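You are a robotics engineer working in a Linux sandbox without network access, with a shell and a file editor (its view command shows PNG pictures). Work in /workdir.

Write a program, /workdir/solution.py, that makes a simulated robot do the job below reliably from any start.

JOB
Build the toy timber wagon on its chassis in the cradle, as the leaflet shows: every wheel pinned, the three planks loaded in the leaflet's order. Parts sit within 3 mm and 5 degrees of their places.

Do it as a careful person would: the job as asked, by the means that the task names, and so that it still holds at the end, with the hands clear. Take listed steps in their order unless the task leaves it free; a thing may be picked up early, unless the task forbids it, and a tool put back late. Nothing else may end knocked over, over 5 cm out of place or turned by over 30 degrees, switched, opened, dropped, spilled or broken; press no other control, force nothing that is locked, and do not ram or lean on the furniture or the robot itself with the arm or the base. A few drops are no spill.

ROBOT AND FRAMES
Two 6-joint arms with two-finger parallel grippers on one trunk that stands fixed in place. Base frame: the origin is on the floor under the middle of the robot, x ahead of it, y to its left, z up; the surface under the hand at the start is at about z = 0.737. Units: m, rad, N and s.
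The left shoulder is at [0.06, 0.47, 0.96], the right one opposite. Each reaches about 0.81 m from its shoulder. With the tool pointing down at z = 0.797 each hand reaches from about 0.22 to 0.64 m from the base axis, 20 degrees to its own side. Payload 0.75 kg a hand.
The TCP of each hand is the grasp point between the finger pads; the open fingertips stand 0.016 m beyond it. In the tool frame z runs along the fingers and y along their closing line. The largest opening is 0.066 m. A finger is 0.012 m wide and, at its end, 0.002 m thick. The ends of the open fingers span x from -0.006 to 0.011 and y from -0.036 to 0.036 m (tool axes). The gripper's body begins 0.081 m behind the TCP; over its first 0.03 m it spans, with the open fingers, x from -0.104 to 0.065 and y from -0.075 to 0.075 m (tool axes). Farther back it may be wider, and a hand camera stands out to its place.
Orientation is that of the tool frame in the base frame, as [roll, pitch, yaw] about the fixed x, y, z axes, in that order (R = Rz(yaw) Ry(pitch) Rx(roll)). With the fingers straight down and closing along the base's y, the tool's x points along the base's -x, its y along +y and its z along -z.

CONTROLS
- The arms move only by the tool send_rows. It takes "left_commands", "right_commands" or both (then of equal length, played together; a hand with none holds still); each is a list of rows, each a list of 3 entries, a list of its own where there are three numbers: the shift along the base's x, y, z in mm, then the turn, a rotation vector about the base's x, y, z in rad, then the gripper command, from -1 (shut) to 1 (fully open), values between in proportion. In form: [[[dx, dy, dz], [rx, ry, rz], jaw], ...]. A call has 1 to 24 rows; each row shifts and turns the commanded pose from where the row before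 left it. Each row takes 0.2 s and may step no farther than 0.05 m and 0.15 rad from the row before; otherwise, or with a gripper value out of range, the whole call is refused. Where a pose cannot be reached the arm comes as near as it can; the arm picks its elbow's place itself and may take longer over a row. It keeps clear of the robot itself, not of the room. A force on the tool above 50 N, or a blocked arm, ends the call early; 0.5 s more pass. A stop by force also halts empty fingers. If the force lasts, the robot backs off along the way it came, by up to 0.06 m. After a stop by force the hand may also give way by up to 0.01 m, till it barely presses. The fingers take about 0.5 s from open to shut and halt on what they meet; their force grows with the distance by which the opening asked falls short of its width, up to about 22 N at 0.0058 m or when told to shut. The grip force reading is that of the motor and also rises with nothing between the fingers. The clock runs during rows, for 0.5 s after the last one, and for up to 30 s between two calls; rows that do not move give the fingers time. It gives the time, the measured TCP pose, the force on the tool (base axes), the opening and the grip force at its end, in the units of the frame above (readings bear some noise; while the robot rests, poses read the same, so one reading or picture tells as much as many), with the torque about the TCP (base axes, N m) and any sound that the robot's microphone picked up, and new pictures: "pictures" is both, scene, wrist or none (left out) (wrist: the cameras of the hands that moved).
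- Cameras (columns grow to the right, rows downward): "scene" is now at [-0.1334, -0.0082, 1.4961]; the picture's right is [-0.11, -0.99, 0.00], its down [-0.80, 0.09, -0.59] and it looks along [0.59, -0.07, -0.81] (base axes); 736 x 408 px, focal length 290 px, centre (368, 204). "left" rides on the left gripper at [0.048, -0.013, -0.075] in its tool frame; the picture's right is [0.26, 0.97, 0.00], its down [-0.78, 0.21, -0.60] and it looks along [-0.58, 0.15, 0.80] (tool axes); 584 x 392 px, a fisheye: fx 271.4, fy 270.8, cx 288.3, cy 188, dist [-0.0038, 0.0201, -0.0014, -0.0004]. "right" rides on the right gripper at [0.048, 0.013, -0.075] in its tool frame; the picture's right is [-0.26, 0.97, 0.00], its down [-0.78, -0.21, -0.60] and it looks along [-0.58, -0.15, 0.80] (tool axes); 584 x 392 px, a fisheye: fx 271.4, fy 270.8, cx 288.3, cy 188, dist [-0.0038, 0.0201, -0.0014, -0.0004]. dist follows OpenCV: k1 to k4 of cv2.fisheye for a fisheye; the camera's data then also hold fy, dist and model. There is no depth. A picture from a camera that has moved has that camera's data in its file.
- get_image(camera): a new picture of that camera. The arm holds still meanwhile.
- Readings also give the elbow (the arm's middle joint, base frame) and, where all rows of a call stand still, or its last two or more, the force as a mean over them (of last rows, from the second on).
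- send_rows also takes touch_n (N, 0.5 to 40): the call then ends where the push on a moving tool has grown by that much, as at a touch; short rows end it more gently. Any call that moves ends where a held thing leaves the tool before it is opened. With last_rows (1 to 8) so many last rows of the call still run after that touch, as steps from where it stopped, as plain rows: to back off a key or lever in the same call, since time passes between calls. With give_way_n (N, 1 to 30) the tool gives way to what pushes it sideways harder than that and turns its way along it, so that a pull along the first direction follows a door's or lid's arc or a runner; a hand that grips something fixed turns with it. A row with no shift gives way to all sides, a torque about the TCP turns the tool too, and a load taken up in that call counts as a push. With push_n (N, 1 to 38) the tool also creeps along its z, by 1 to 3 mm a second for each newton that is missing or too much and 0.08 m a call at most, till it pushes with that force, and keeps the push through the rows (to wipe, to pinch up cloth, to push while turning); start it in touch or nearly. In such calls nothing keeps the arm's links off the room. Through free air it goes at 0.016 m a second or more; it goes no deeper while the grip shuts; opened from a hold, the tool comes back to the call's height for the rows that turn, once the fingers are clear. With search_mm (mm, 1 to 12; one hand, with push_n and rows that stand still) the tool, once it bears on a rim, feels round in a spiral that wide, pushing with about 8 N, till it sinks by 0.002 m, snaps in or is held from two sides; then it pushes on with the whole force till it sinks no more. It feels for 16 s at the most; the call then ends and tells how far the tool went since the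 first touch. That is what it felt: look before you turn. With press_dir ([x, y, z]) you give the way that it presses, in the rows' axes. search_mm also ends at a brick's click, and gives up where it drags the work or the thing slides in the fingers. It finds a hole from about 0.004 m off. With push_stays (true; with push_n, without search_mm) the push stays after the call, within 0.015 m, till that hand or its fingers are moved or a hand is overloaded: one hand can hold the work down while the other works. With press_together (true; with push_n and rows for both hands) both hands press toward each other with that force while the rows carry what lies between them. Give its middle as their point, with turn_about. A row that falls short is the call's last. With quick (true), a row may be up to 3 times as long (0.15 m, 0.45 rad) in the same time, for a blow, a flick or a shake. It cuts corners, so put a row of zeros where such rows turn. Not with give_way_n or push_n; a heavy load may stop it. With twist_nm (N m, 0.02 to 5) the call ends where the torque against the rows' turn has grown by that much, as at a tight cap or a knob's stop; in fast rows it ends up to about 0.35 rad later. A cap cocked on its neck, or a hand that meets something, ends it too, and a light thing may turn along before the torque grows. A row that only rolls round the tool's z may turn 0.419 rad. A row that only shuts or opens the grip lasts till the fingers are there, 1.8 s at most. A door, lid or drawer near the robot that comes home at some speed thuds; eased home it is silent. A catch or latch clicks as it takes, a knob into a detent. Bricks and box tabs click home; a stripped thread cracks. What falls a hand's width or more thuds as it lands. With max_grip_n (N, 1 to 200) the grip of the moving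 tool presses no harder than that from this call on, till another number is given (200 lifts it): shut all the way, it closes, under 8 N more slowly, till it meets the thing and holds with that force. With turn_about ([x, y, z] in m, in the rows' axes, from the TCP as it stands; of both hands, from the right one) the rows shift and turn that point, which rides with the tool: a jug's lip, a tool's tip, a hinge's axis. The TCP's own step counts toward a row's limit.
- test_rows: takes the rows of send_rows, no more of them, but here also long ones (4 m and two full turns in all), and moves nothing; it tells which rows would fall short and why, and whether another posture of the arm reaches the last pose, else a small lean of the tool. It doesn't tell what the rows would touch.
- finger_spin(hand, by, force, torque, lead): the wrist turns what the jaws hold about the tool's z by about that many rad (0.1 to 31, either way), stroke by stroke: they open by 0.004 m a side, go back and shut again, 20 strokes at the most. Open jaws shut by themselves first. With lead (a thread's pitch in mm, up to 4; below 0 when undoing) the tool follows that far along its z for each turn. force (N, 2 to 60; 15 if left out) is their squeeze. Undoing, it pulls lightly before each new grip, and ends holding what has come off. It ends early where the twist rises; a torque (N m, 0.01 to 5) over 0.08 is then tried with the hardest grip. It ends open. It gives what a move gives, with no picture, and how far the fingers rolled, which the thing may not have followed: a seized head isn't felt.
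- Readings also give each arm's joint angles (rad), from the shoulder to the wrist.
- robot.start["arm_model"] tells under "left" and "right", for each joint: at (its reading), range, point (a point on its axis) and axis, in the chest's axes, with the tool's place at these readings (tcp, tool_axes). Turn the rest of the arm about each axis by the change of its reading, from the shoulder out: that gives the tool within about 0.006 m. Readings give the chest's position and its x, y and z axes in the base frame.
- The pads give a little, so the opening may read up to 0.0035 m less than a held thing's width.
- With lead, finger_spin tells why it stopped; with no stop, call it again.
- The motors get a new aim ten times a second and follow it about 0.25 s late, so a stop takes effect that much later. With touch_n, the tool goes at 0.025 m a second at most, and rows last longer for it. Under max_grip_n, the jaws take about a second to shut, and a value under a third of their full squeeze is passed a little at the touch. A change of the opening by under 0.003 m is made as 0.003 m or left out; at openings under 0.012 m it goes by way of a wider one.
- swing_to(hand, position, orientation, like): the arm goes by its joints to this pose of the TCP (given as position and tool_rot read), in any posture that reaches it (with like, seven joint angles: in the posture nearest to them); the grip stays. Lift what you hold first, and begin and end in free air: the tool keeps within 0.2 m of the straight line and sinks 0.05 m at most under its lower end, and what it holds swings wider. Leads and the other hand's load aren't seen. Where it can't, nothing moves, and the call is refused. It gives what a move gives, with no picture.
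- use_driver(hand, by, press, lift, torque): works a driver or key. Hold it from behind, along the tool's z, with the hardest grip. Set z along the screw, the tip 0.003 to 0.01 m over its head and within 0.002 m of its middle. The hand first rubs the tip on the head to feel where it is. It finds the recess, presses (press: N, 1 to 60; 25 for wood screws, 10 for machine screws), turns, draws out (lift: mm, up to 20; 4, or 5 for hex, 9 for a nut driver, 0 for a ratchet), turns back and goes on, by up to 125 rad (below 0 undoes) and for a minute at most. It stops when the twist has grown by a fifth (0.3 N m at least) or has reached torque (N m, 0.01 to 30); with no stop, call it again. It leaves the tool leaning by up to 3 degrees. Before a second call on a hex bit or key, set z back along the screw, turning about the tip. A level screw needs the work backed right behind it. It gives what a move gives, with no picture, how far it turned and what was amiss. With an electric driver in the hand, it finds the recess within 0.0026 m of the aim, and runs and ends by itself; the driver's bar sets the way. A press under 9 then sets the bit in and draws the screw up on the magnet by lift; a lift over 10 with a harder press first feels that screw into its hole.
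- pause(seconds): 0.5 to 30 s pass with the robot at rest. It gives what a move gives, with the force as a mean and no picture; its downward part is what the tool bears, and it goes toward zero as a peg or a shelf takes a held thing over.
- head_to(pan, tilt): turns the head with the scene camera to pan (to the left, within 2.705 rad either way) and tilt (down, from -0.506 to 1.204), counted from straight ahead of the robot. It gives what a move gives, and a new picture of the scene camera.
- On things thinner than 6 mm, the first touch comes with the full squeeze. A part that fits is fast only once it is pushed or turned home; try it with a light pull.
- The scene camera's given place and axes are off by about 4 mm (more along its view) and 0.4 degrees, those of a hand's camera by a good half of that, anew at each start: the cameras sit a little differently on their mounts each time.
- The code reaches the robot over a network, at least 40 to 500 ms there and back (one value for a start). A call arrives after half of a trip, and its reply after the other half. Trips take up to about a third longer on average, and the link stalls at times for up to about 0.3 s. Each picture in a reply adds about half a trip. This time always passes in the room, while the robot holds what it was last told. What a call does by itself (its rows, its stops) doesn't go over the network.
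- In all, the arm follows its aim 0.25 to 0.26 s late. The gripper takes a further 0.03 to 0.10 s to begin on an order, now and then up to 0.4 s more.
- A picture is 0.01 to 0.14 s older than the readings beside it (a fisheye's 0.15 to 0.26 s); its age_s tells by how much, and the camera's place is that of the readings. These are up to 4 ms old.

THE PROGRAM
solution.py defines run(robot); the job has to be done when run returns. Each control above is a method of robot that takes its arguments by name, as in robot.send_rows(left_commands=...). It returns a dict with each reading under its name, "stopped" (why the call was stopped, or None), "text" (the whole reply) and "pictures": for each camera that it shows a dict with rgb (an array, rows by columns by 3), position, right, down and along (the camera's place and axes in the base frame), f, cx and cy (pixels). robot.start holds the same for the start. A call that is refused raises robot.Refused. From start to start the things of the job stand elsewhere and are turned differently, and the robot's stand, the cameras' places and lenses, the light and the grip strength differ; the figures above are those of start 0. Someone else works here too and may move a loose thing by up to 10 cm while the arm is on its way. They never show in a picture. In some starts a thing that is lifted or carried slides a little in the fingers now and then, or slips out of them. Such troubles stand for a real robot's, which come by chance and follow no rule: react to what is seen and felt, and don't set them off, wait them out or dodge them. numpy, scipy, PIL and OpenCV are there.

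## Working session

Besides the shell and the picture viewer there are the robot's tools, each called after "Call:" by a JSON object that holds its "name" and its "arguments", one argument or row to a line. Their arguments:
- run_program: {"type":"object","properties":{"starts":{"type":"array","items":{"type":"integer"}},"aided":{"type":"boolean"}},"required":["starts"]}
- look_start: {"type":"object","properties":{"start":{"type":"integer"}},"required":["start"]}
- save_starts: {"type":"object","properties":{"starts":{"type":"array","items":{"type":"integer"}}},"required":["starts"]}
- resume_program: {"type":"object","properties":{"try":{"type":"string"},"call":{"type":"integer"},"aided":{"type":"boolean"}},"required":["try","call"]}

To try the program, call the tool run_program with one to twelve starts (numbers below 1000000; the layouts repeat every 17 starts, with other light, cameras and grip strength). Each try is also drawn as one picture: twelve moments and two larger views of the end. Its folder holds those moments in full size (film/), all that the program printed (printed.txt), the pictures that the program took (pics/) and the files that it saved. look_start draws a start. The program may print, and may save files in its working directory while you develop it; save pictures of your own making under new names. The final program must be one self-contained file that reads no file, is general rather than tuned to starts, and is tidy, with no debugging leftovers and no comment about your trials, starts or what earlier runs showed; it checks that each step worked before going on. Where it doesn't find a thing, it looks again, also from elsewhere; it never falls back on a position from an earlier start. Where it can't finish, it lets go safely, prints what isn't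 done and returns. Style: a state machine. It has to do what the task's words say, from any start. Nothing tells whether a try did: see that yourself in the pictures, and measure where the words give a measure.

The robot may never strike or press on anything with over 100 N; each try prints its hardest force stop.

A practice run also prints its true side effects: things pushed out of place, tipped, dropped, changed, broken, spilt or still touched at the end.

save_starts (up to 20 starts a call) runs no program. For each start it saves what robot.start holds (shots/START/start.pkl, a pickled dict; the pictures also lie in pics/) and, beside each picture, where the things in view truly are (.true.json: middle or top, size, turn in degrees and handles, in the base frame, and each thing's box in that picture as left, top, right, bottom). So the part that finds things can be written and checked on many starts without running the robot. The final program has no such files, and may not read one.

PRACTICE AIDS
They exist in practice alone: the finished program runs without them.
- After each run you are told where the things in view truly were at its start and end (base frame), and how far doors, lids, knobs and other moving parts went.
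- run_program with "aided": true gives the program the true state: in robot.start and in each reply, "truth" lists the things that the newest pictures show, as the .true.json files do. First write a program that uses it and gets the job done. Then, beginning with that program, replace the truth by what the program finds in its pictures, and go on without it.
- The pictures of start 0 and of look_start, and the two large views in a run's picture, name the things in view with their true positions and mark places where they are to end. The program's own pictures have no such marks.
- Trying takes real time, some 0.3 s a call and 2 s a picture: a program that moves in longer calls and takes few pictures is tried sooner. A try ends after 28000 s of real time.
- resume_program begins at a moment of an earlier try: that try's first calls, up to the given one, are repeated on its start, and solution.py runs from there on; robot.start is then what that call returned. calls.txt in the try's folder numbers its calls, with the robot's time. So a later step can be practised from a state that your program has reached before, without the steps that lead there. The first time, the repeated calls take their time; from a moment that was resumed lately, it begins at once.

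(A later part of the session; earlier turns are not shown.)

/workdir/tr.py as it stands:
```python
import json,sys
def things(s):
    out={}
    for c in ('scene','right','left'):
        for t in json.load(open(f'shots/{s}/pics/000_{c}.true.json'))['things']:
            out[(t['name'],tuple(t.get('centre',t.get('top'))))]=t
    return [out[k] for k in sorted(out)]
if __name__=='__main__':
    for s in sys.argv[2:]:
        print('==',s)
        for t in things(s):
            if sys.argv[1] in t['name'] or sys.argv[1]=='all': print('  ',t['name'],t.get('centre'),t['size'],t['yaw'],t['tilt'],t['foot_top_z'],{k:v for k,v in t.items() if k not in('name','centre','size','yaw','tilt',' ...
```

```bash
cd /workdir; cat mc.py; sed -n 1,40p t13.py; cat lay.py | head -30
```

```text
# Monte-Carlo: can a randomly lying part be picked at all?  mc.py kind n [layout]
from t13 import *
name,N=sys.argv[1],int(sys.argv[2]); lay=int(sys.argv[3]) if len(sys.argv)>3 else 13
b=build(lay); site=b.site; site.frame=working_place(site); rng=np.random.default_rng(3)
for seat in site.seats:
    if name in seat.kind.name: break
    p=site.loose(seat.kind)[0]; p.pose=site.home(seat); p.seat=seat; seat.part=p
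kind=seat.kind; part=site.loose(kind)[0]
for p in site.loose():
    if not p.kind.berths and p is not part: p.pose=None
if os.environ.get('NS'):
    for p in site.parts[9:13]: p.pose=None
P=Planner(site,b.arms,part,[seat]); flat=Relief(site.scene(part),1,(0,)); bad=[]; ok=[]; t0=time.time()
ys=(-327,-225) if os.environ.get('CH') else (-430,-60) if 'pin' in name else (-430,430)
while len(bad)+len(ok)<N:
    r=rng.choice(len(kind.rests)) if name in('bolster',) else {'wheel':2}.get(name.split()[-1],0)
    if name=='bolster' and r==1: continue
    T=pose((rng.uniform(*((-130,35) if os.environ.get('CH') else (-180,150)))*site.scale,rng.uniform(*ys)*site.scale,0))@turn(Z,rng.uniform(0,360))@kind.rests[r]
    pts=apply(T,np.vstack([kind.hull*f for f in (1,.7,.4)]))
    if flat.above(pts).min()<-0.6 or (pts[:,2]-flat.above(pts)[:,0]).max()>1: continue
    if os.environ.get('ROLL'):
        if os.environ.get('CH'): T[:3,:3]=(turn(Z,rng.normal(0,12)+180*rng.integers(2))@kind.rests[r])[:3,:3]
        H=np.vstack([kind.hull*f for f in (1,.7,.4)]); step=pose(np.cross(Z,T[:3,2])*rng.choice((1,-1)))
        if flat.above(apply(T,H)).min()<-0.6: continue
        for i in range(100):
            if flat.above(apply(step@T,H)).min()<-0.6: break
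            T=step@T
        pts=apply(T,H)
        if i==99: continue
    if 'pin' in name and P.relief.above(pts)[:,-1].min()>-1: continue
    part.pose=T; h=P.to_fit(T); f=h.cost<6
    if not f: h=cheapest([h,P.to_shift()])
    (ok if h.cost<np.inf else bad).append((T,h.cost,r,f))
print(name,'bad %d of %d'%(len(bad),N),'direct',sum(o[3] for o in ok),'cost pct',np.percentile([o[1] for o in ok],(50,75,90,97)),'%.0fs'%(time.time()-t0))
im=cv2.cvtColor(np.uint8(np.clip(flat.layers[...,0]*2+60,0,255)),cv2.COLOR_GRAY2BGR); k=1.5; im=cv2.resize(im,None,fx=k,fy=k)
for L in (ok,bad):
    for T,c,r,f in L:
        col=(0,0,255) if c==np.inf else (0,255,0) if c<5 else (0,255,255) if c<10 else (255,0,255)
        cv2.polylines(im,[cv2.convexHull(np.int32((apply(T,kind.hull)[:,:2]-flat.CORNER)[:,::-1]*k))],True,col,1)
cv2.imwrite('v/%s.png'%(sys.argv[4] if len(sys.argv)>4 else 'a'),im[int(310*k):int(700*k),int(200*k):int(1120*k)][::-1,::-1])
pickle.dump([x[0] for x in bad],open('data/bad.pkl','wb'))
if os.environ.get('WHY'):
  for T0,_,r,_ in bad[:int(os.environ['WHY'])]:
    R=[]; print(T0[:3,3],T0[:3,2],'rest',r)
    for arm in b.arms:
      for i,g in enumerate(kind.grips):
        T=T0@kind.turns@g.pose; T=T[T[:,2,2]<-0.2]
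        if not len(T): continue
        st=arm.strain(T)
        for play in (5,):
            pts=hand_skin(arm.sign,round(g.width+play)); behind=16-pts[:,2]
            room=(P.relief.clearance(apply(T,pts)+np.outer(np.maximum(3.5-behind/8,0),Z))/(1.5+.045*behind))
            j=np.argmax(room.min(1)-(np.minimum(st,50))/20); R.append((room.min(1)[j]-min(st[j],50)/20,arm.side[0],i,play,room.min(1)[j],st[j],pts[room[j].argmin()],T[j,:3,2]))
    for r in sorted(R,key=first,reverse=True)[:2]: print('   %s g%d play %d room %.2f strain %.1f'%r[1:6],r[6],r[7])
from sv import *
import sys
import os
V='-v' in sys.argv; XW=float(os.environ.get('XW',999))
def build(n):
    B,s,_=world(n); rep=pickle.load(open(f'shots/{n}/start.pkl','rb'))
    class R: start=rep
    b=Builder(R); site=b.site; site.set_up(level(B[:3,3],heading(B)),s)
    for t in things(n):
        p=apply(inv(B),np.array(t['centre'])*1000); yaw=t['yaw']-heading(B)/DEG
        if 'bols' in t['name']: P=pose((*p[:2],10*s))@turn(Z,yaw)
        elif 'linch' in t['name']: P=pose((*p[:2],5.45*s+(BENCH*s if p[2]<0 else 0)) if t['tilt']==90 else p)@turn(Z,yaw-90)@turn(Y,t['tilt'])@pose((0,0,10*s))
        else: continue
        next(q for q in site.parts if q.pose is None and q.name in t['name']).pose=P
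    for p in site.lost(): p.pose=pose((100,-400,5))@turn(Y,90)
    return b
if __name__=='__main__':
  for n in map(int,[a for a in sys.argv[1:] if a!='-v']):
    b=build(n); site=b.site; out=[]; t0=time.time()
    for k in range(40):
        try:
            st=b.choose()
            if st.__name__=='draw_near': site.frame=working_place(site); site.frame[0,3]=min(site.frame[0,3],max(XW,site.first_frame[0,3]-150)); b.drawn=True; continue
            if st.__name__=='plan': st=b.plan()
            if st.__name__ not in('pick','review'): out.append(st.__name__); break
        except (Setback,ValueError) as e:
            seat=site.empty()[0]; p=site.loose(seat.kind)[0]; out.append('NOWAY %s %s'%(seat.name,p.pose[:3,3].round())); p.pose=site.home(seat); p.seat=seat; seat.part=p; continue
        h=b.hold; part=b.planner.part
        h2=b.planner.at_seat(h.arm,h.grip,b.seat) if b.seat else b.planner.to_put_down(h.arm,h.grip.closed)
        bl=blindness(h.arm,(h2.place@h.grip.pose)[None],h.grip.width,b.planner.marks)[0] if b.seat else 0
        if V: print('%-14s'%part.name,part.pose[:2,3].round(),'->',b.seat.name if b.seat else (h2.place[:3,3].round(),h2.place[:3,2].round(1)),h.arm.side,'%.2f %.2f blind %.2f'%(h.cost,h2.cost,bl),'g',(part.kind.grips+[h.grip]).index(h.grip),'play %d %d'%(h.opening-h.grip.width,h2.opening-h.grip.width),(h.place@h.grip.pose)[:3,2].round(1),(h2.place@h.grip.pose)[:3,2].round(1))
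        out.append('%s%s%d%s%.0f%s'%(part.name.split()[-1][0],h.arm.side[0].upper(),(part.kind.grips+[h.grip]).index(h.grip),':' if b.seat else '~',h.cost,'b' if bl>1 else ''))
        part.pose=h2.place
        if b.seat: part.seat=b.seat; b.seat.part=part
    print(n,*out,'%.0fs'%(time.time()-t0),flush=True)
from tr import things
import numpy as np
np.set_printoptions(precision=3,suppress=True,linewidth=200)
def frame(s):
    T=things(s)
    st=np.array([t['centre'] for t in T if 'stake' in t['name']])
    lw=np.array(sorted([t['centre'] for t in T if 'large' in t['name']],key=lambda p:p[1]))
    sw=np.array(sorted([t['centre'] for t in T if 'small' in t['name']],key=lambda p:p[1]))
    y=(lw[1]-lw[0]+sw[1]-sw[0])/2; w=np.linalg.norm(y); y/=w
    x=np.array([y[1],-y[0],0]); o=lw.mean(0)
    o[2]=[t['foot_top_z'][0] for t in T if 'large' in t['name']][0]
    return T,o,np.array([x,y,[0,0,1]]).T,w
if __name__=='__main__':
  for s in list(range(20))+[34,35]:
    try: T,o,R,w=frame(s)
    except Exception as e: print(s,e); continue
    yaw=np.degrees(np.arctan2(R[1,0],R[0,0])); k=w/0.39
    f=lambda n:' '.join('(%d,%d|%d%s)'%(*((np.array(t['centre'])-o)@R*1000/k)[:2],(t['yaw']-yaw+180)%360-180,'' if t['tilt']==(90 if n=='linch' else 0) else ' T%d'%t['tilt']) for t in T if n in t['name'])
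    print(s,o,'yaw %.1f k %.3f'%(yaw,k),'P',f('linch'),'B',f('bolster'))
  for s in (0,3,8):
    T,o,R,w=frame(s);k=w/0.39
    for t in T:
        if 'linch' not in t['name'] and 'bol' not in t['name']: print(t['name'],(np.array(t['centre'])-o)@R*1000/k,np.array(t['size'])*1000/k)
```

```bash
cd /workdir && (timeout 550 python mc.py pin 300 13 m1 > /tmp/m1 2>&1 &  CH=1 ROLL=1 timeout 270 python mc.py pin 60 13 m2 > /tmp/m2 2>&1; NS=1 CH=1 ROLL=1 timeout 270 python mc.py pin 60 13 m3 > /tmp/m3 2>&1; wait); tail -n 2 /tmp/m1 /tmp/m2 /tmp/m3; python -c "
import cv2,numpy as np
cv2.imwrite('v/a.png',np.hstack([cv2.imread('v/m1.png')[:,650:],cv2.imread('v/m2.png')[:,950:],cv2.imread('v/m3.png')[:,950:]]))"
```

```text
==> /tmp/m1 <==
pin bad 1 of 300 direct 155 cost pct [2.825 3.726 4.978 5.986] 119s

==> /tmp/m2 <==
pin bad 0 of 60 direct 4 cost pct [ 5.518  7.834  9.189 10.748] 75s

==> /tmp/m3 <==
pin bad 0 of 60 direct 4 cost pct [5.459 7.047 7.887 8.586] 57s
```

View /workdir/v/a.png

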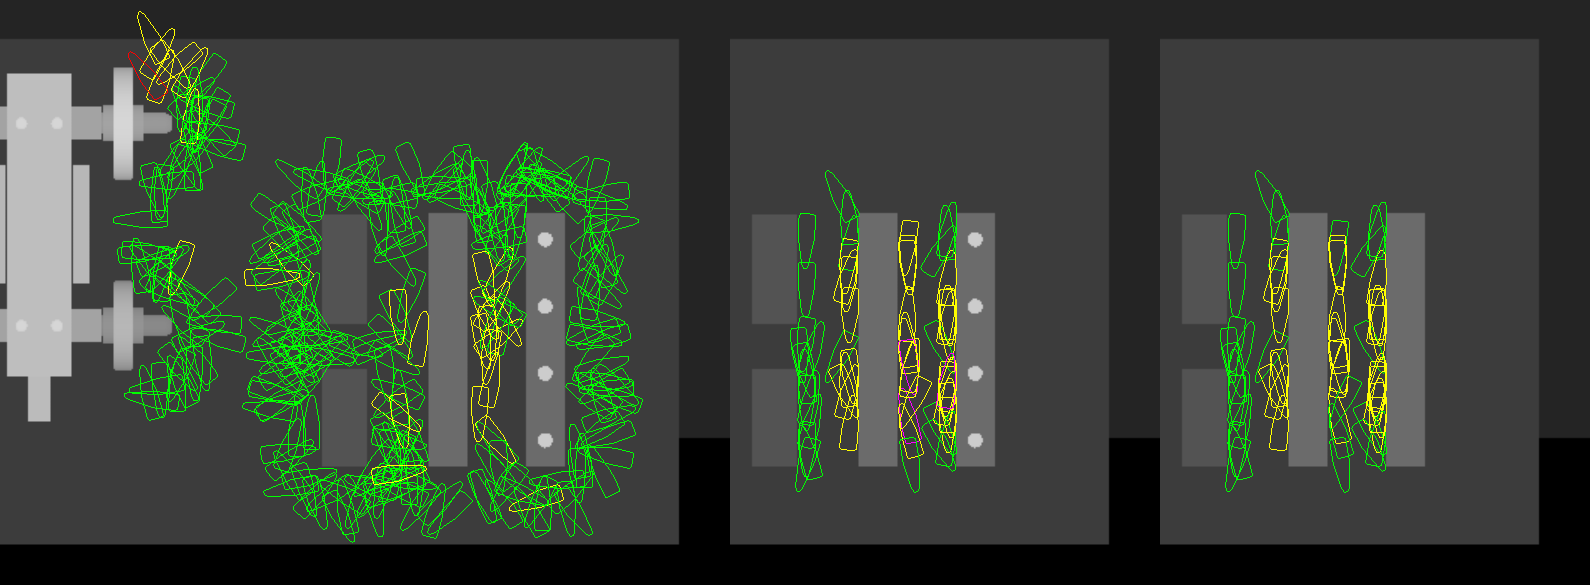

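```bash
cd /workdir && ls && diff <(cat src/*.py) solution.py
```

```text
bm.py
data
dev.py
e.py
e2.py
ed.py
ends.py
ev.sh
exp
fake.py
fb.py
fd.py
lay.py
lg.py
mb.py
mc.py
md.py
mdv.py
mk.sh
mont.py
mu.py
old
pics
pm.sh
rs.py
runs
sb.py
shots
show.sh
solution.py
src
start0
sv.py
t11.py
t12.py
t13.py
t14.py
t15.py
t16.py
t17.py
t18.py
t19.py
t20.py
t21.py
t22.py
t23.py
t24.py
t25.py
t26.py
t27.py
t28.py
t29.py
t30.py
t31.py
t32.py
t33.py
t34.py
t35.py
t36.py
t37.py
t38.py
t39.py
t40.py
t41.py
t42.py
t43.py
t44.py
t45.py
t46.py
t47.py
t48.py
t49.py
t50.py
t51.py
t52.py
t53.py
t54.py
t55.py
t56.py
t57.py
t58.py
t59.py
t60.py
t61.py
t62.py
t63.py
t64.py
tr.py
v
wb.py
1557,1558c1557,1558
< def roominess(relief, arm, tools, opening):
<     """The open hand's distance from other things, in multiples of what it needs. Its tips may touch the ground."""
---
> def crowding(relief, arm, tools, opening):
>     """The cost of how near the open hand comes to other things. The fingertips may touch the ground."""
1562,1567c1562
<     return (room / (1.5 + 0.045 * behind)).min(1)
< 
< 
< def crowding(relief, arm, tools, opening):
<     """The cost of how near the open hand comes to other things."""
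<     return 3 * ramp(roominess(relief, arm, tools, opening), 2.2, 0.3)
---
>     return 3 * ramp((room / (1.5 + 0.045 * behind)).min(1), 2.2, 0.3)
1794,1800c1789
< def sidestepped(relief, arm, tool):
<     """The tool moved a little along its pads, if that keeps the fingertips from landing on what stands beside them."""
<     tools = np.array([pose(step * unit(np.cross(Z, tool[:3, 1]))) @ tool for step in (0, 3, -3, 6, -6)])
<     return tools[np.minimum(roominess(relief, arm, tools, arm.jaw), 4).argmax()]
< 
< 
< def take_hold(part, hold, relief):
---
> def take_hold(part, hold):
1806,1807c1795
<         tool = backed(pose(hold.way_in + care) @ part.pose @ grip.pose, max(sunk - hold.way_in[2], 0))
<         return sidestepped(relief, arm, tool) if grip.risk and not hold.way_in.any() else tool
---
>         return backed(pose(hold.way_in + care) @ part.pose @ grip.pose, max(sunk - hold.way_in[2], 0))
2041,2046c2029,2031
<     """Moves both hands with the board, easing it upward so that it cannot jam. Its new place follows from theirs.
< 
<     It goes slowly with loose parts, which may roll, and else briskly, because a crawling board shakes the planks along.
<     """
<     before, pace = np.array([arm.tool[:3, 3] for arm in arms]), 3 if site.loose() else 12
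<     shares = np.r_[0, ease(int(norm(apply(motion, before) - before).max() / pace) + 4), 1, 1, 1]
---
>     """Moves both hands with the board, easing it upward so that it cannot jam. Its new place follows from theirs."""
>     before = np.array([arm.tool[:3, 3] for arm in arms])
>     shares = np.r_[0, ease(int(norm(apply(motion, before) - before).max() / 3) + 4), 1, 1, 1]
2218c2203
<         take_hold(self.part, self.hold, self.planner.relief)
---
>         take_hold(self.part, self.hold)
```

```bash
cd /workdir && cp old/src038/70_plan.py src/70_plan.py && cp old/src038/75_handle.py src/75_handle.py && diff <(cat src/*.py) solution.py; wc -l src/*.py; cat src/80_board.py
```

```text
2029,2034c2029,2031
<     """Moves both hands with the board, easing it upward so that it cannot jam. Its new place follows from theirs.
< 
<     It goes slowly with loose parts, which may roll, and else briskly, because a crawling board shakes the planks along.
<     """
<     before, pace = np.array([arm.tool[:3, 3] for arm in arms]), 3 if site.loose() else 12
<     shares = np.r_[0, ease(int(norm(apply(motion, before) - before).max() / pace) + 4), 1, 1, 1]
---
>     """Moves both hands with the board, easing it upward so that it cannot jam. Its new place follows from theirs."""
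>     before = np.array([arm.tool[:3, 3] for arm in arms])
>     shares = np.r_[0, ease(int(norm(apply(motion, before) - before).max() / 3) + 4), 1, 1, 1]
2206c2203
<         take_hold(self.part, self.hold, self.planner.relief)
---
>         take_hold(self.part, self.hold)
    18 src/00_head.py
   182 src/10_geom.py
    90 src/20_model.py
   203 src/25_kit.py
   230 src/30_vision.py
    80 src/40_kin.py
   111 src/45_site.py
   224 src/50_arm.py
   122 src/60_survey.py
   169 src/65_find.py
   108 src/67_look.py
   185 src/70_plan.py
   257 src/75_handle.py
    81 src/80_board.py
   267 src/90_main.py
  2327 total


# ---------------------------------------------------------------- sliding the jig board
# The arms cannot work on the far end of the chassis unless the board lies close in front of the robot.

def working_place(site):
    """The nearest place for the board at which both arms reach all of it and the bench still carries it."""
    x, y = site.frame[:2, 3]
    farthest = max(apply(site.frame, berth[:3, 3])[0] for part in site.parts for berth in part.kind.berths)
    nearer = max(x - np.clip(x - 110, 435, 470), farthest - 605, 0)
    shift = np.array([-nearer, np.clip(y, 15, 35) - y, 0]) @ site.frame[:3, :3]
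    return site.frame @ pose(np.clip(shift, (-150, -160, 0), (0, 160, 0)))


def way_to(site, goal):
    """How far the board's ends are from where they would be at some place."""
    ends = np.outer(BOARD_Y, Y)
    return norm(apply(goal, ends) - apply(site.frame, ends)).max()


def best_handle(arm, motion):
    """The best hold on one of the fixtures on the arm's side of the board, for a motion of the board."""
    site, holds = arm.site, []
    handles = [(x, 205 * arm.sign, 3, 30) for x in (-126, -100, -74, -30)]
    handles += [(x, PIN_RACK, 11, 26) for x in RACK_X if arm.sign < 0]
    relief = Relief(site.scene())
    for (*tip, width), slant, play in itertools.product(handles, range(-15, 46, 15), (14, 9)):
        grip = Grip(np.array(tip) * site.scale, slanted(slant), Y, width * site.scale, 0)
        cost = (arm.strain(np.array([grip.pose, motion @ grip.pose])).sum() + (slant / 60) ** 2 + 3 / play
                + crowding(relief, arm, grip.pose[None], grip.width + play)[0] + abs(abs(tip[1]) - 205) / 200)
        holds.append(Hold(cost, arm, grip, pose(), grip.width + play))
    return cheapest(holds)


def take_handle(hold):
    """The fingers close softly at first, because a jolt sets the loose pins rolling."""
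    arm, tool = hold.arm, hold.grip.pose
    arm.jaw = hold.opening
    arm.travel(backed(tool, 70), alone=False)
    for height in (22, 0):
        look(arm)
        arm.reach(backed(tool, height), (4, 2.5, 2.5), free=height > 0)
    for squeeze in (5, 200):
        arm.grip(0, max_grip_n=squeeze)
    if not -5 < arm.gap - hold.grip.width < 3:
        raise Setback(f"the {arm.side} hand got no hold of the jig")


def pull(site, arms, motion):
    """Moves both hands with the board, easing it upward so that it cannot jam. Its new place follows from theirs.

    It goes slowly with loose parts, which may roll, and else briskly, because a crawling board shakes the planks along.
    """
    before, pace = np.array([arm.tool[:3, 3] for arm in arms]), 3 if site.loose() else 12
    shares = np.r_[0, ease(int(norm(apply(motion, before) - before).max() / pace) + 4), 1, 1, 1]
    effort = np.r_[0.5, np.ones(len(shares) - 3), 0.5, 0]
    try:
        play({arm: arm.rows(arm.straight([blend(pose(), motion, share) @ arm.tool for share in shares], 50),
                            np.outer(effort, 4 * unit(apply(motion, start) - start) + 2 * Z))
              for arm, start in zip(arms, before)})
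    finally:
        after = np.array([arm.tool[:3, 3] for arm in arms])
        yaw = np.cross(unit(before[1] - before[0]), unit(after[1] - after[0]))[2]
        site.frame = site.frame @ pose((after - before).mean(0) * (1, 1, 0)) @ about(before.mean(0), rot(yaw * Z))


def slide_board(site, arms, goal):
    """Takes the board by its fixtures with both hands and slides it over the bench to a place."""
    holds = [best_handle(arm, inv(site.frame) @ goal) for arm in arms]
    if max(hold.cost for hold in holds) == np.inf:
        raise Setback("no hold on the jig is within reach")
    for arm in arms:
        arm.rest()
    for hold in holds:
        take_handle(hold)
    for _ in range(3):
        if way_to(site, goal) > 7:
            pull(site, arms, inv(site.frame) @ goal)
    for hold in holds:
        let_go(hold.arm, hold.opening)
        look(hold.arm)
```

```bash
cd /workdir && cat src/9*.py
```

```text
# ---------------------------------------------------------------- the state machine

class Builder:
    """Each state is a method that does one step, checks it, and returns the next state."""
    PATIENCE, MOST_SECONDS, MOST_SEARCHES, MOST_LOST = 12, 3300, 3, 8

    def __init__(self, robot):
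        self.robot, self.site = robot, Site(pose((500, 0, BOARD_LEVEL)), USUAL_SCALE)
        self.arms = right, left = [Arm(robot, side, self.site) for side in ("right", "left")]
        right.other, left.other = left, right
        self.seat = self.part = self.hold = self.planner = self.fitting = None
        self.surveyed = self.drawn = self.closing = False
        self.setbacks = self.inspections = 0
        self.state = self.find_jig

    def run(self):
        while self.state:
            try:
                self.state = self.state()
            except (Setback, self.robot.Refused, ValueError, cv2.error) as trouble:
                print("Setback:", trouble)
                self.setbacks += 5 if isinstance(trouble, Blocked) else 1
                self.state = self.recover if self.setbacks < self.PATIENCE + 5 else self.report

    # Finding things

    def find_jig(self):
        for arm in self.arms:
            arm.swing(arm.chain.forward(arm.parked))
            arm.rest()
        rough = rough_site(View(self.robot.get_image(camera="scene")["pictures"]["scene"]))
        for pan in (0, 0.35, -0.35):
            rough = rough or rough_site(View(self.robot.head_to(pan=pan, tilt=0.9)["pictures"]["scene"]))
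        if not rough:
            raise Setback("the jig is not in sight")
        self.site.set_up(rough.frame, rough.scale)
        return self.take_stock

    def take_stock(self):
        views = survey(self.site, self.arms)
        track_wagon(self.site, views)
        check_stands(self.site, views)
        self.surveyed = True
        Search(self.site, self.arms).scan(views)
        return self.choose

    def search(self):
        Search(self.site, self.arms).tour(self.part)
        return self.choose

    # Deciding what comes next

    def choose(self):
        site, self.hold, self.fitting = self.site, None, None
        if not site.empty():
            return self.inspect
        if max(arm.reply["clock"] for arm in self.arms) > self.MOST_SECONDS or len(site.lost()) > self.MOST_LOST:
            return self.close
        seat = site.empty()[0]
        for part in site.loose(seat.kind):
            if site.entered(seat, part.pose) and surely_home(site, seat, max(site.offset(seat, part.pose))):
                part.sit(seat)
                return self.choose
        for self.part in site.lost():
            needed = self.part.kind is seat.kind and not site.loose(seat.kind)
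            if self.part.searches < self.MOST_SEARCHES - (not needed):
                return self.search
        if not site.loose(seat.kind):
            return self.close
        if site.covering(seat):
            return self.shift(site.covering(seat)[-1]) or self.close
        for part in self.in_the_way():
            if self.shift(part):
                return self.pick
        return self.plan if self.drawn else self.draw_near

    def shift(self, part):
        """Plans to move a part out of the way. Gives the state that begins it, or None if there is no way."""
        part.unseat()
        planner = Planner(self.site, self.arms, part, self.site.empty(part.kind))
        hold = planner.to_shift()
        if hold.cost == np.inf:
            return None
        self.planner, self.hold, self.seat = planner, hold, None
        return self.pick

    def in_the_way(self):
        """The loose parts that would not ride on the board or, once it is near, lie under the wagon or in a lane."""
        site, relief = self.site, Relief(lanes(self.site), 4, (0,))
        if not self.drawn:
            return [part for part in site.loose() if part.on_bench() or site.inward(part).any()]
        return [part for part in site.loose()
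                if site.under_wagon(part) or (relief.above(part.hull).min() < 0 and not site.begun(part))]

    def plan(self):
        """Picks the part for the next seat, and whether it goes there straight or is put down for another grip."""
        site, seat = self.site, self.site.empty()[0]
        parts = [part for part in site.loose(seat.kind) if site.entered(seat, part.pose)] or site.loose(seat.kind)
        planners, plans = [Planner(site, self.arms, part, [seat]) for part in parts], []
        for planner in planners:
            hold = planner.to_fit(planner.part.pose)
            plans.append((hold.cost + norm((planner.part.pose - seat.place)[:3, 3]) / 200, hold, planner, seat))
        if min(map(first, plans)) > 4 + min(planners[0].fitting.values()):
            plans += [(hold.cost + 5, hold, planner, None) for planner in planners for hold in [planner.to_shift()]]
        cost, hold, self.planner, self.seat = min(plans, key=first)
        if cost == np.inf:
            raise Setback(f"no way was found to fit the {seat.name}")
        self.hold = hold
        return self.review if self.seat else self.pick

    def review(self):
        """Makes sure that what the next part will cover is still home. A wheel without its pin creeps outward."""
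        below = [seat for seat in self.site.seats if self.seat.covers(seat) and not self.site.covering(seat)]
        view_seats(self.site, self.arms, below)
        return self.pick if all(seat.part for seat in below) else self.choose

    # Moving the board

    def draw_near(self):
        site, goal = self.site, working_place(self.site)
        if way_to(site, goal) > 15:
            left_behind = [part for part in site.loose() if part.on_bench()]
            slide_board(site, self.arms, goal)
            for part in left_behind:
                part.pose = inv(site.frame) @ site.first_frame @ part.pose
            recheck(site, self.arms, [part for part in site.loose() if not part.kind.berths])
        self.drawn = True
        return self.choose

    def close(self):
        """Puts the board back where it was and takes the hands away."""
        self.closing, self.hold = True, None
        if way_to(self.site, self.site.first_frame) > 15:
            slide_board(self.site, self.arms, self.site.first_frame)
        for arm in self.arms:
            arm.rest()
        return self.report

    # Moving a part

    def pick(self):
        arm, self.part = self.hold.arm, self.planner.part
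        self.part.tried_grips.append((arm, self.hold.grip))
        take_hold(self.part, self.hold, self.planner.relief)
        for seat in self.site.empty(self.part.kind):
            if self.site.entered(seat, arm.load) and seat is self.seat:
                self.fitting = Fitting(seat, self.hold)
                return self.press
            if self.site.entered(seat, arm.load):
                Fitting(seat, self.hold).withdraw()
        lift_out(self.hold, self.planner.relief)
        if arm.gap > self.hold.grip.closed.width + 1.5 and not self.seat:
            arm.in_hand = inv(self.hold.grip.pose)
            return self.lay_down
        watch(arm, 0.3)
        return self.carry if self.seat else self.put_aside

    def present_grip(self):
        grip = copy.copy(self.hold.grip)
        grip.pose = inv(self.hold.arm.in_hand)
        return grip

    def put_aside(self):
        hold = self.planner.to_put_down(self.hold.arm, self.present_grip())
        if hold.cost == np.inf:
            return self.lay_down
        put_down(hold)
        return self.choose

    def lay_down(self):
        """Lowers a part that sits badly in the fingers onto a free spot and lets it find its own rest."""
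        arm, part = self.hold.arm, self.part
        places = [level(spot, yaw * DEG) @ turn(Y, 180 - tilt) @ arm.in_hand for _, spot in free_spots(self.site, part)
                  for yaw in range(-90, 91, 30) for tilt in (0, 20, 40)]
        tools = np.array([pose((1 - apply(place, part.kind.hull)[:, 2].min()) * Z) @ place for place in places])
        tools = tools @ inv(arm.in_hand)
        tools[:, 2, 3] = np.maximum(tools[:, 2, 3], FINGERTIP[2] + 2)
        tool = tools[(arm.strain(tools) + np.arange(len(tools)) / 20).argmin()]
        arm.travel(pose(40 * Z) @ tool)
        arm.move(tool, pace=4, free=False)
        let_go(arm, arm.gap + 14)
        part.lose(part.pose)
        return self.choose

    def carry(self):
        hold = self.planner.at_seat(self.hold.arm, self.present_grip(), self.seat)
        if hold.cost == np.inf:
            return self.put_aside
        fitting = Fitting(self.seat, hold)
        fitting.approach()
        self.fitting = fitting
        return self.insert

    def insert(self):
        for circle, nearer in ((0.6, 0), (1.2, 0), (1.2, 1.8), (1.2, -1.8)):
            if self.fitting.enter(circle, nearer):
                return self.press
            self.fitting.withdraw()
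            self.fitting.measure()
        raise Setback(f"the {self.seat.name} does not go in")

    def press(self):
        height = self.fitting.hover() if "plank" in self.seat.name else self.fitting.drive_home()
        if height > 0.4 * self.seat.depth:
            raise Setback(f"the {self.seat.name} is stuck on its way")
        return self.release

    def release(self):
        let_go(self.hold.arm, self.fitting.opening)
        return self.check

    # Checking and recovering

    def check(self):
        """Sees whether the part that has just left the hand sits in its seat."""
        arm, part = self.hold.arm, self.part
        view = go_by_wagon(arm, look(arm, part))
        part.sit(self.seat)
        if not surely_home(self.site, self.seat, check_seat(self.site, [view], self.seat, part)):
            view_seats(self.site, self.arms, [self.seat])
        if not part.seat:
            raise Setback(f"the {self.seat.name} is not home")
        self.setbacks = 0
        return self.choose

    def inspect(self):
        self.inspections += 1
        view_seats(self.site, self.arms, self.site.seats)
        return self.choose if self.site.empty() and self.inspections < 3 else self.close

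    def recover(self):
        """After a setback: tries again with what is still in a hand, or else frees the hands and looks afresh."""
        fitting, self.fitting = self.fitting, None
        for arm in self.arms:
            if arm.held and arm.gap > 1 and self.setbacks < self.PATIENCE + 2:
                if fitting:
                    fitting.withdraw()
                steps = [self.carry] * bool(self.seat) + [self.put_aside] * (not self.hold.grip.risk) + [self.lay_down]
                return self.lay_down if self.setbacks >= self.PATIENCE else steps[(self.setbacks - 1) % len(steps)]
            if arm.held and self.seat and norm((arm.load - self.seat.place)[:3, 3]) < self.seat.depth + 40:
                let_go(arm, arm.gap + 8)
                return self.check
            if arm.held:
                arm.held.lose(arm.load)
                arm.held = None
            if arm.jaw == 0:
                let_go(arm, arm.gap + 12)
        if self.closing or self.setbacks >= self.PATIENCE:
            return self.close
        if not self.surveyed:
            return self.find_jig
        return self.look_around if self.setbacks % 2 == 0 else self.choose

    def look_around(self):
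        recheck(self.site, self.arms, self.site.loose())
        view_seats(self.site, self.arms, [seat for seat in self.site.seats if seat.part])
        return self.choose

    def report(self):
        undone = [seat.name for seat in self.site.empty()]
        print("Not done: " + ", ".join(undone) if undone else "The wagon is built.")


def run(robot):
    Builder(robot).run()
```

```bash
cd /workdir && cp old/src038/90_main.py src/90_main.py && cat src/*.py > solution.py && diff solution.py old/solution038.py; awk 'length>120' solution.py | wc -l; python -m pyflakes solution.py 2>&1 | head; (timeout 560 python fake.py 14 2 0.02 0.003 2>&1 | tail -15)
```

```text
2029,2034c2029,2031
<     """Moves both hands with the board, easing it upward so that it cannot jam. Its new place follows from theirs.
< 
<     It goes slowly with loose parts, which may roll, and else briskly, because a crawling board shakes the planks along.
<     """
<     before, pace = np.array([arm.tool[:3, 3] for arm in arms]), 3 if site.loose() else 12
<     shares = np.r_[0, ease(int(norm(apply(motion, before) - before).max() / pace) + 4), 1, 1, 1]
---
>     """Moves both hands with the board, easing it upward so that it cannot jam. Its new place follows from theirs."""
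>     before = np.array([arm.tool[:3, 3] for arm in arms])
>     shares = np.r_[0, ease(int(norm(apply(motion, before) - before).max() / 3) + 4), 1, 1, 1]
0
python3.13: No module named pyflakes
FAKE fell bolster [-130.   58.   10.] [0. 0. 1.]
FAKE fell bolster [ 36. 122.  10.] [0. 0. 1.]
FAKE fell linchpin [-113. -118.    5.] [-0.71  0.71  0.  ]
FAKE fell linchpin [-114. -118.    5.] [-0.71  0.71  0.  ]
FAKE fell stake [  22. -302.    5.] [-0.99  0.13  0.  ]
Setback: the stake is not where it was
FAKE fell stake [ 65. -72.   5.] [-0.76  0.65  0.  ]
Setback: dropped
Setback: the rear right stake is not home
FAKE fell stake [-131. -114.    5.] [-0.99 -0.1   0.  ]
The wagon is built.
['14', '2', '0.02', '0.003'] FAKE seated 17 board 7.0 233s
```

```bash
cd /workdir && diff <(cat src/*.py) solution.py && cp solution.py old/solution042.py && rm -rf old/src042 && cp -r src old/src042; pgrep -af fake.py; free -m
```

```text
               total        used        free      shared  buff/cache   available
Mem:            3984         433        3326          13         520        3551
Swap:              0           0           0
```

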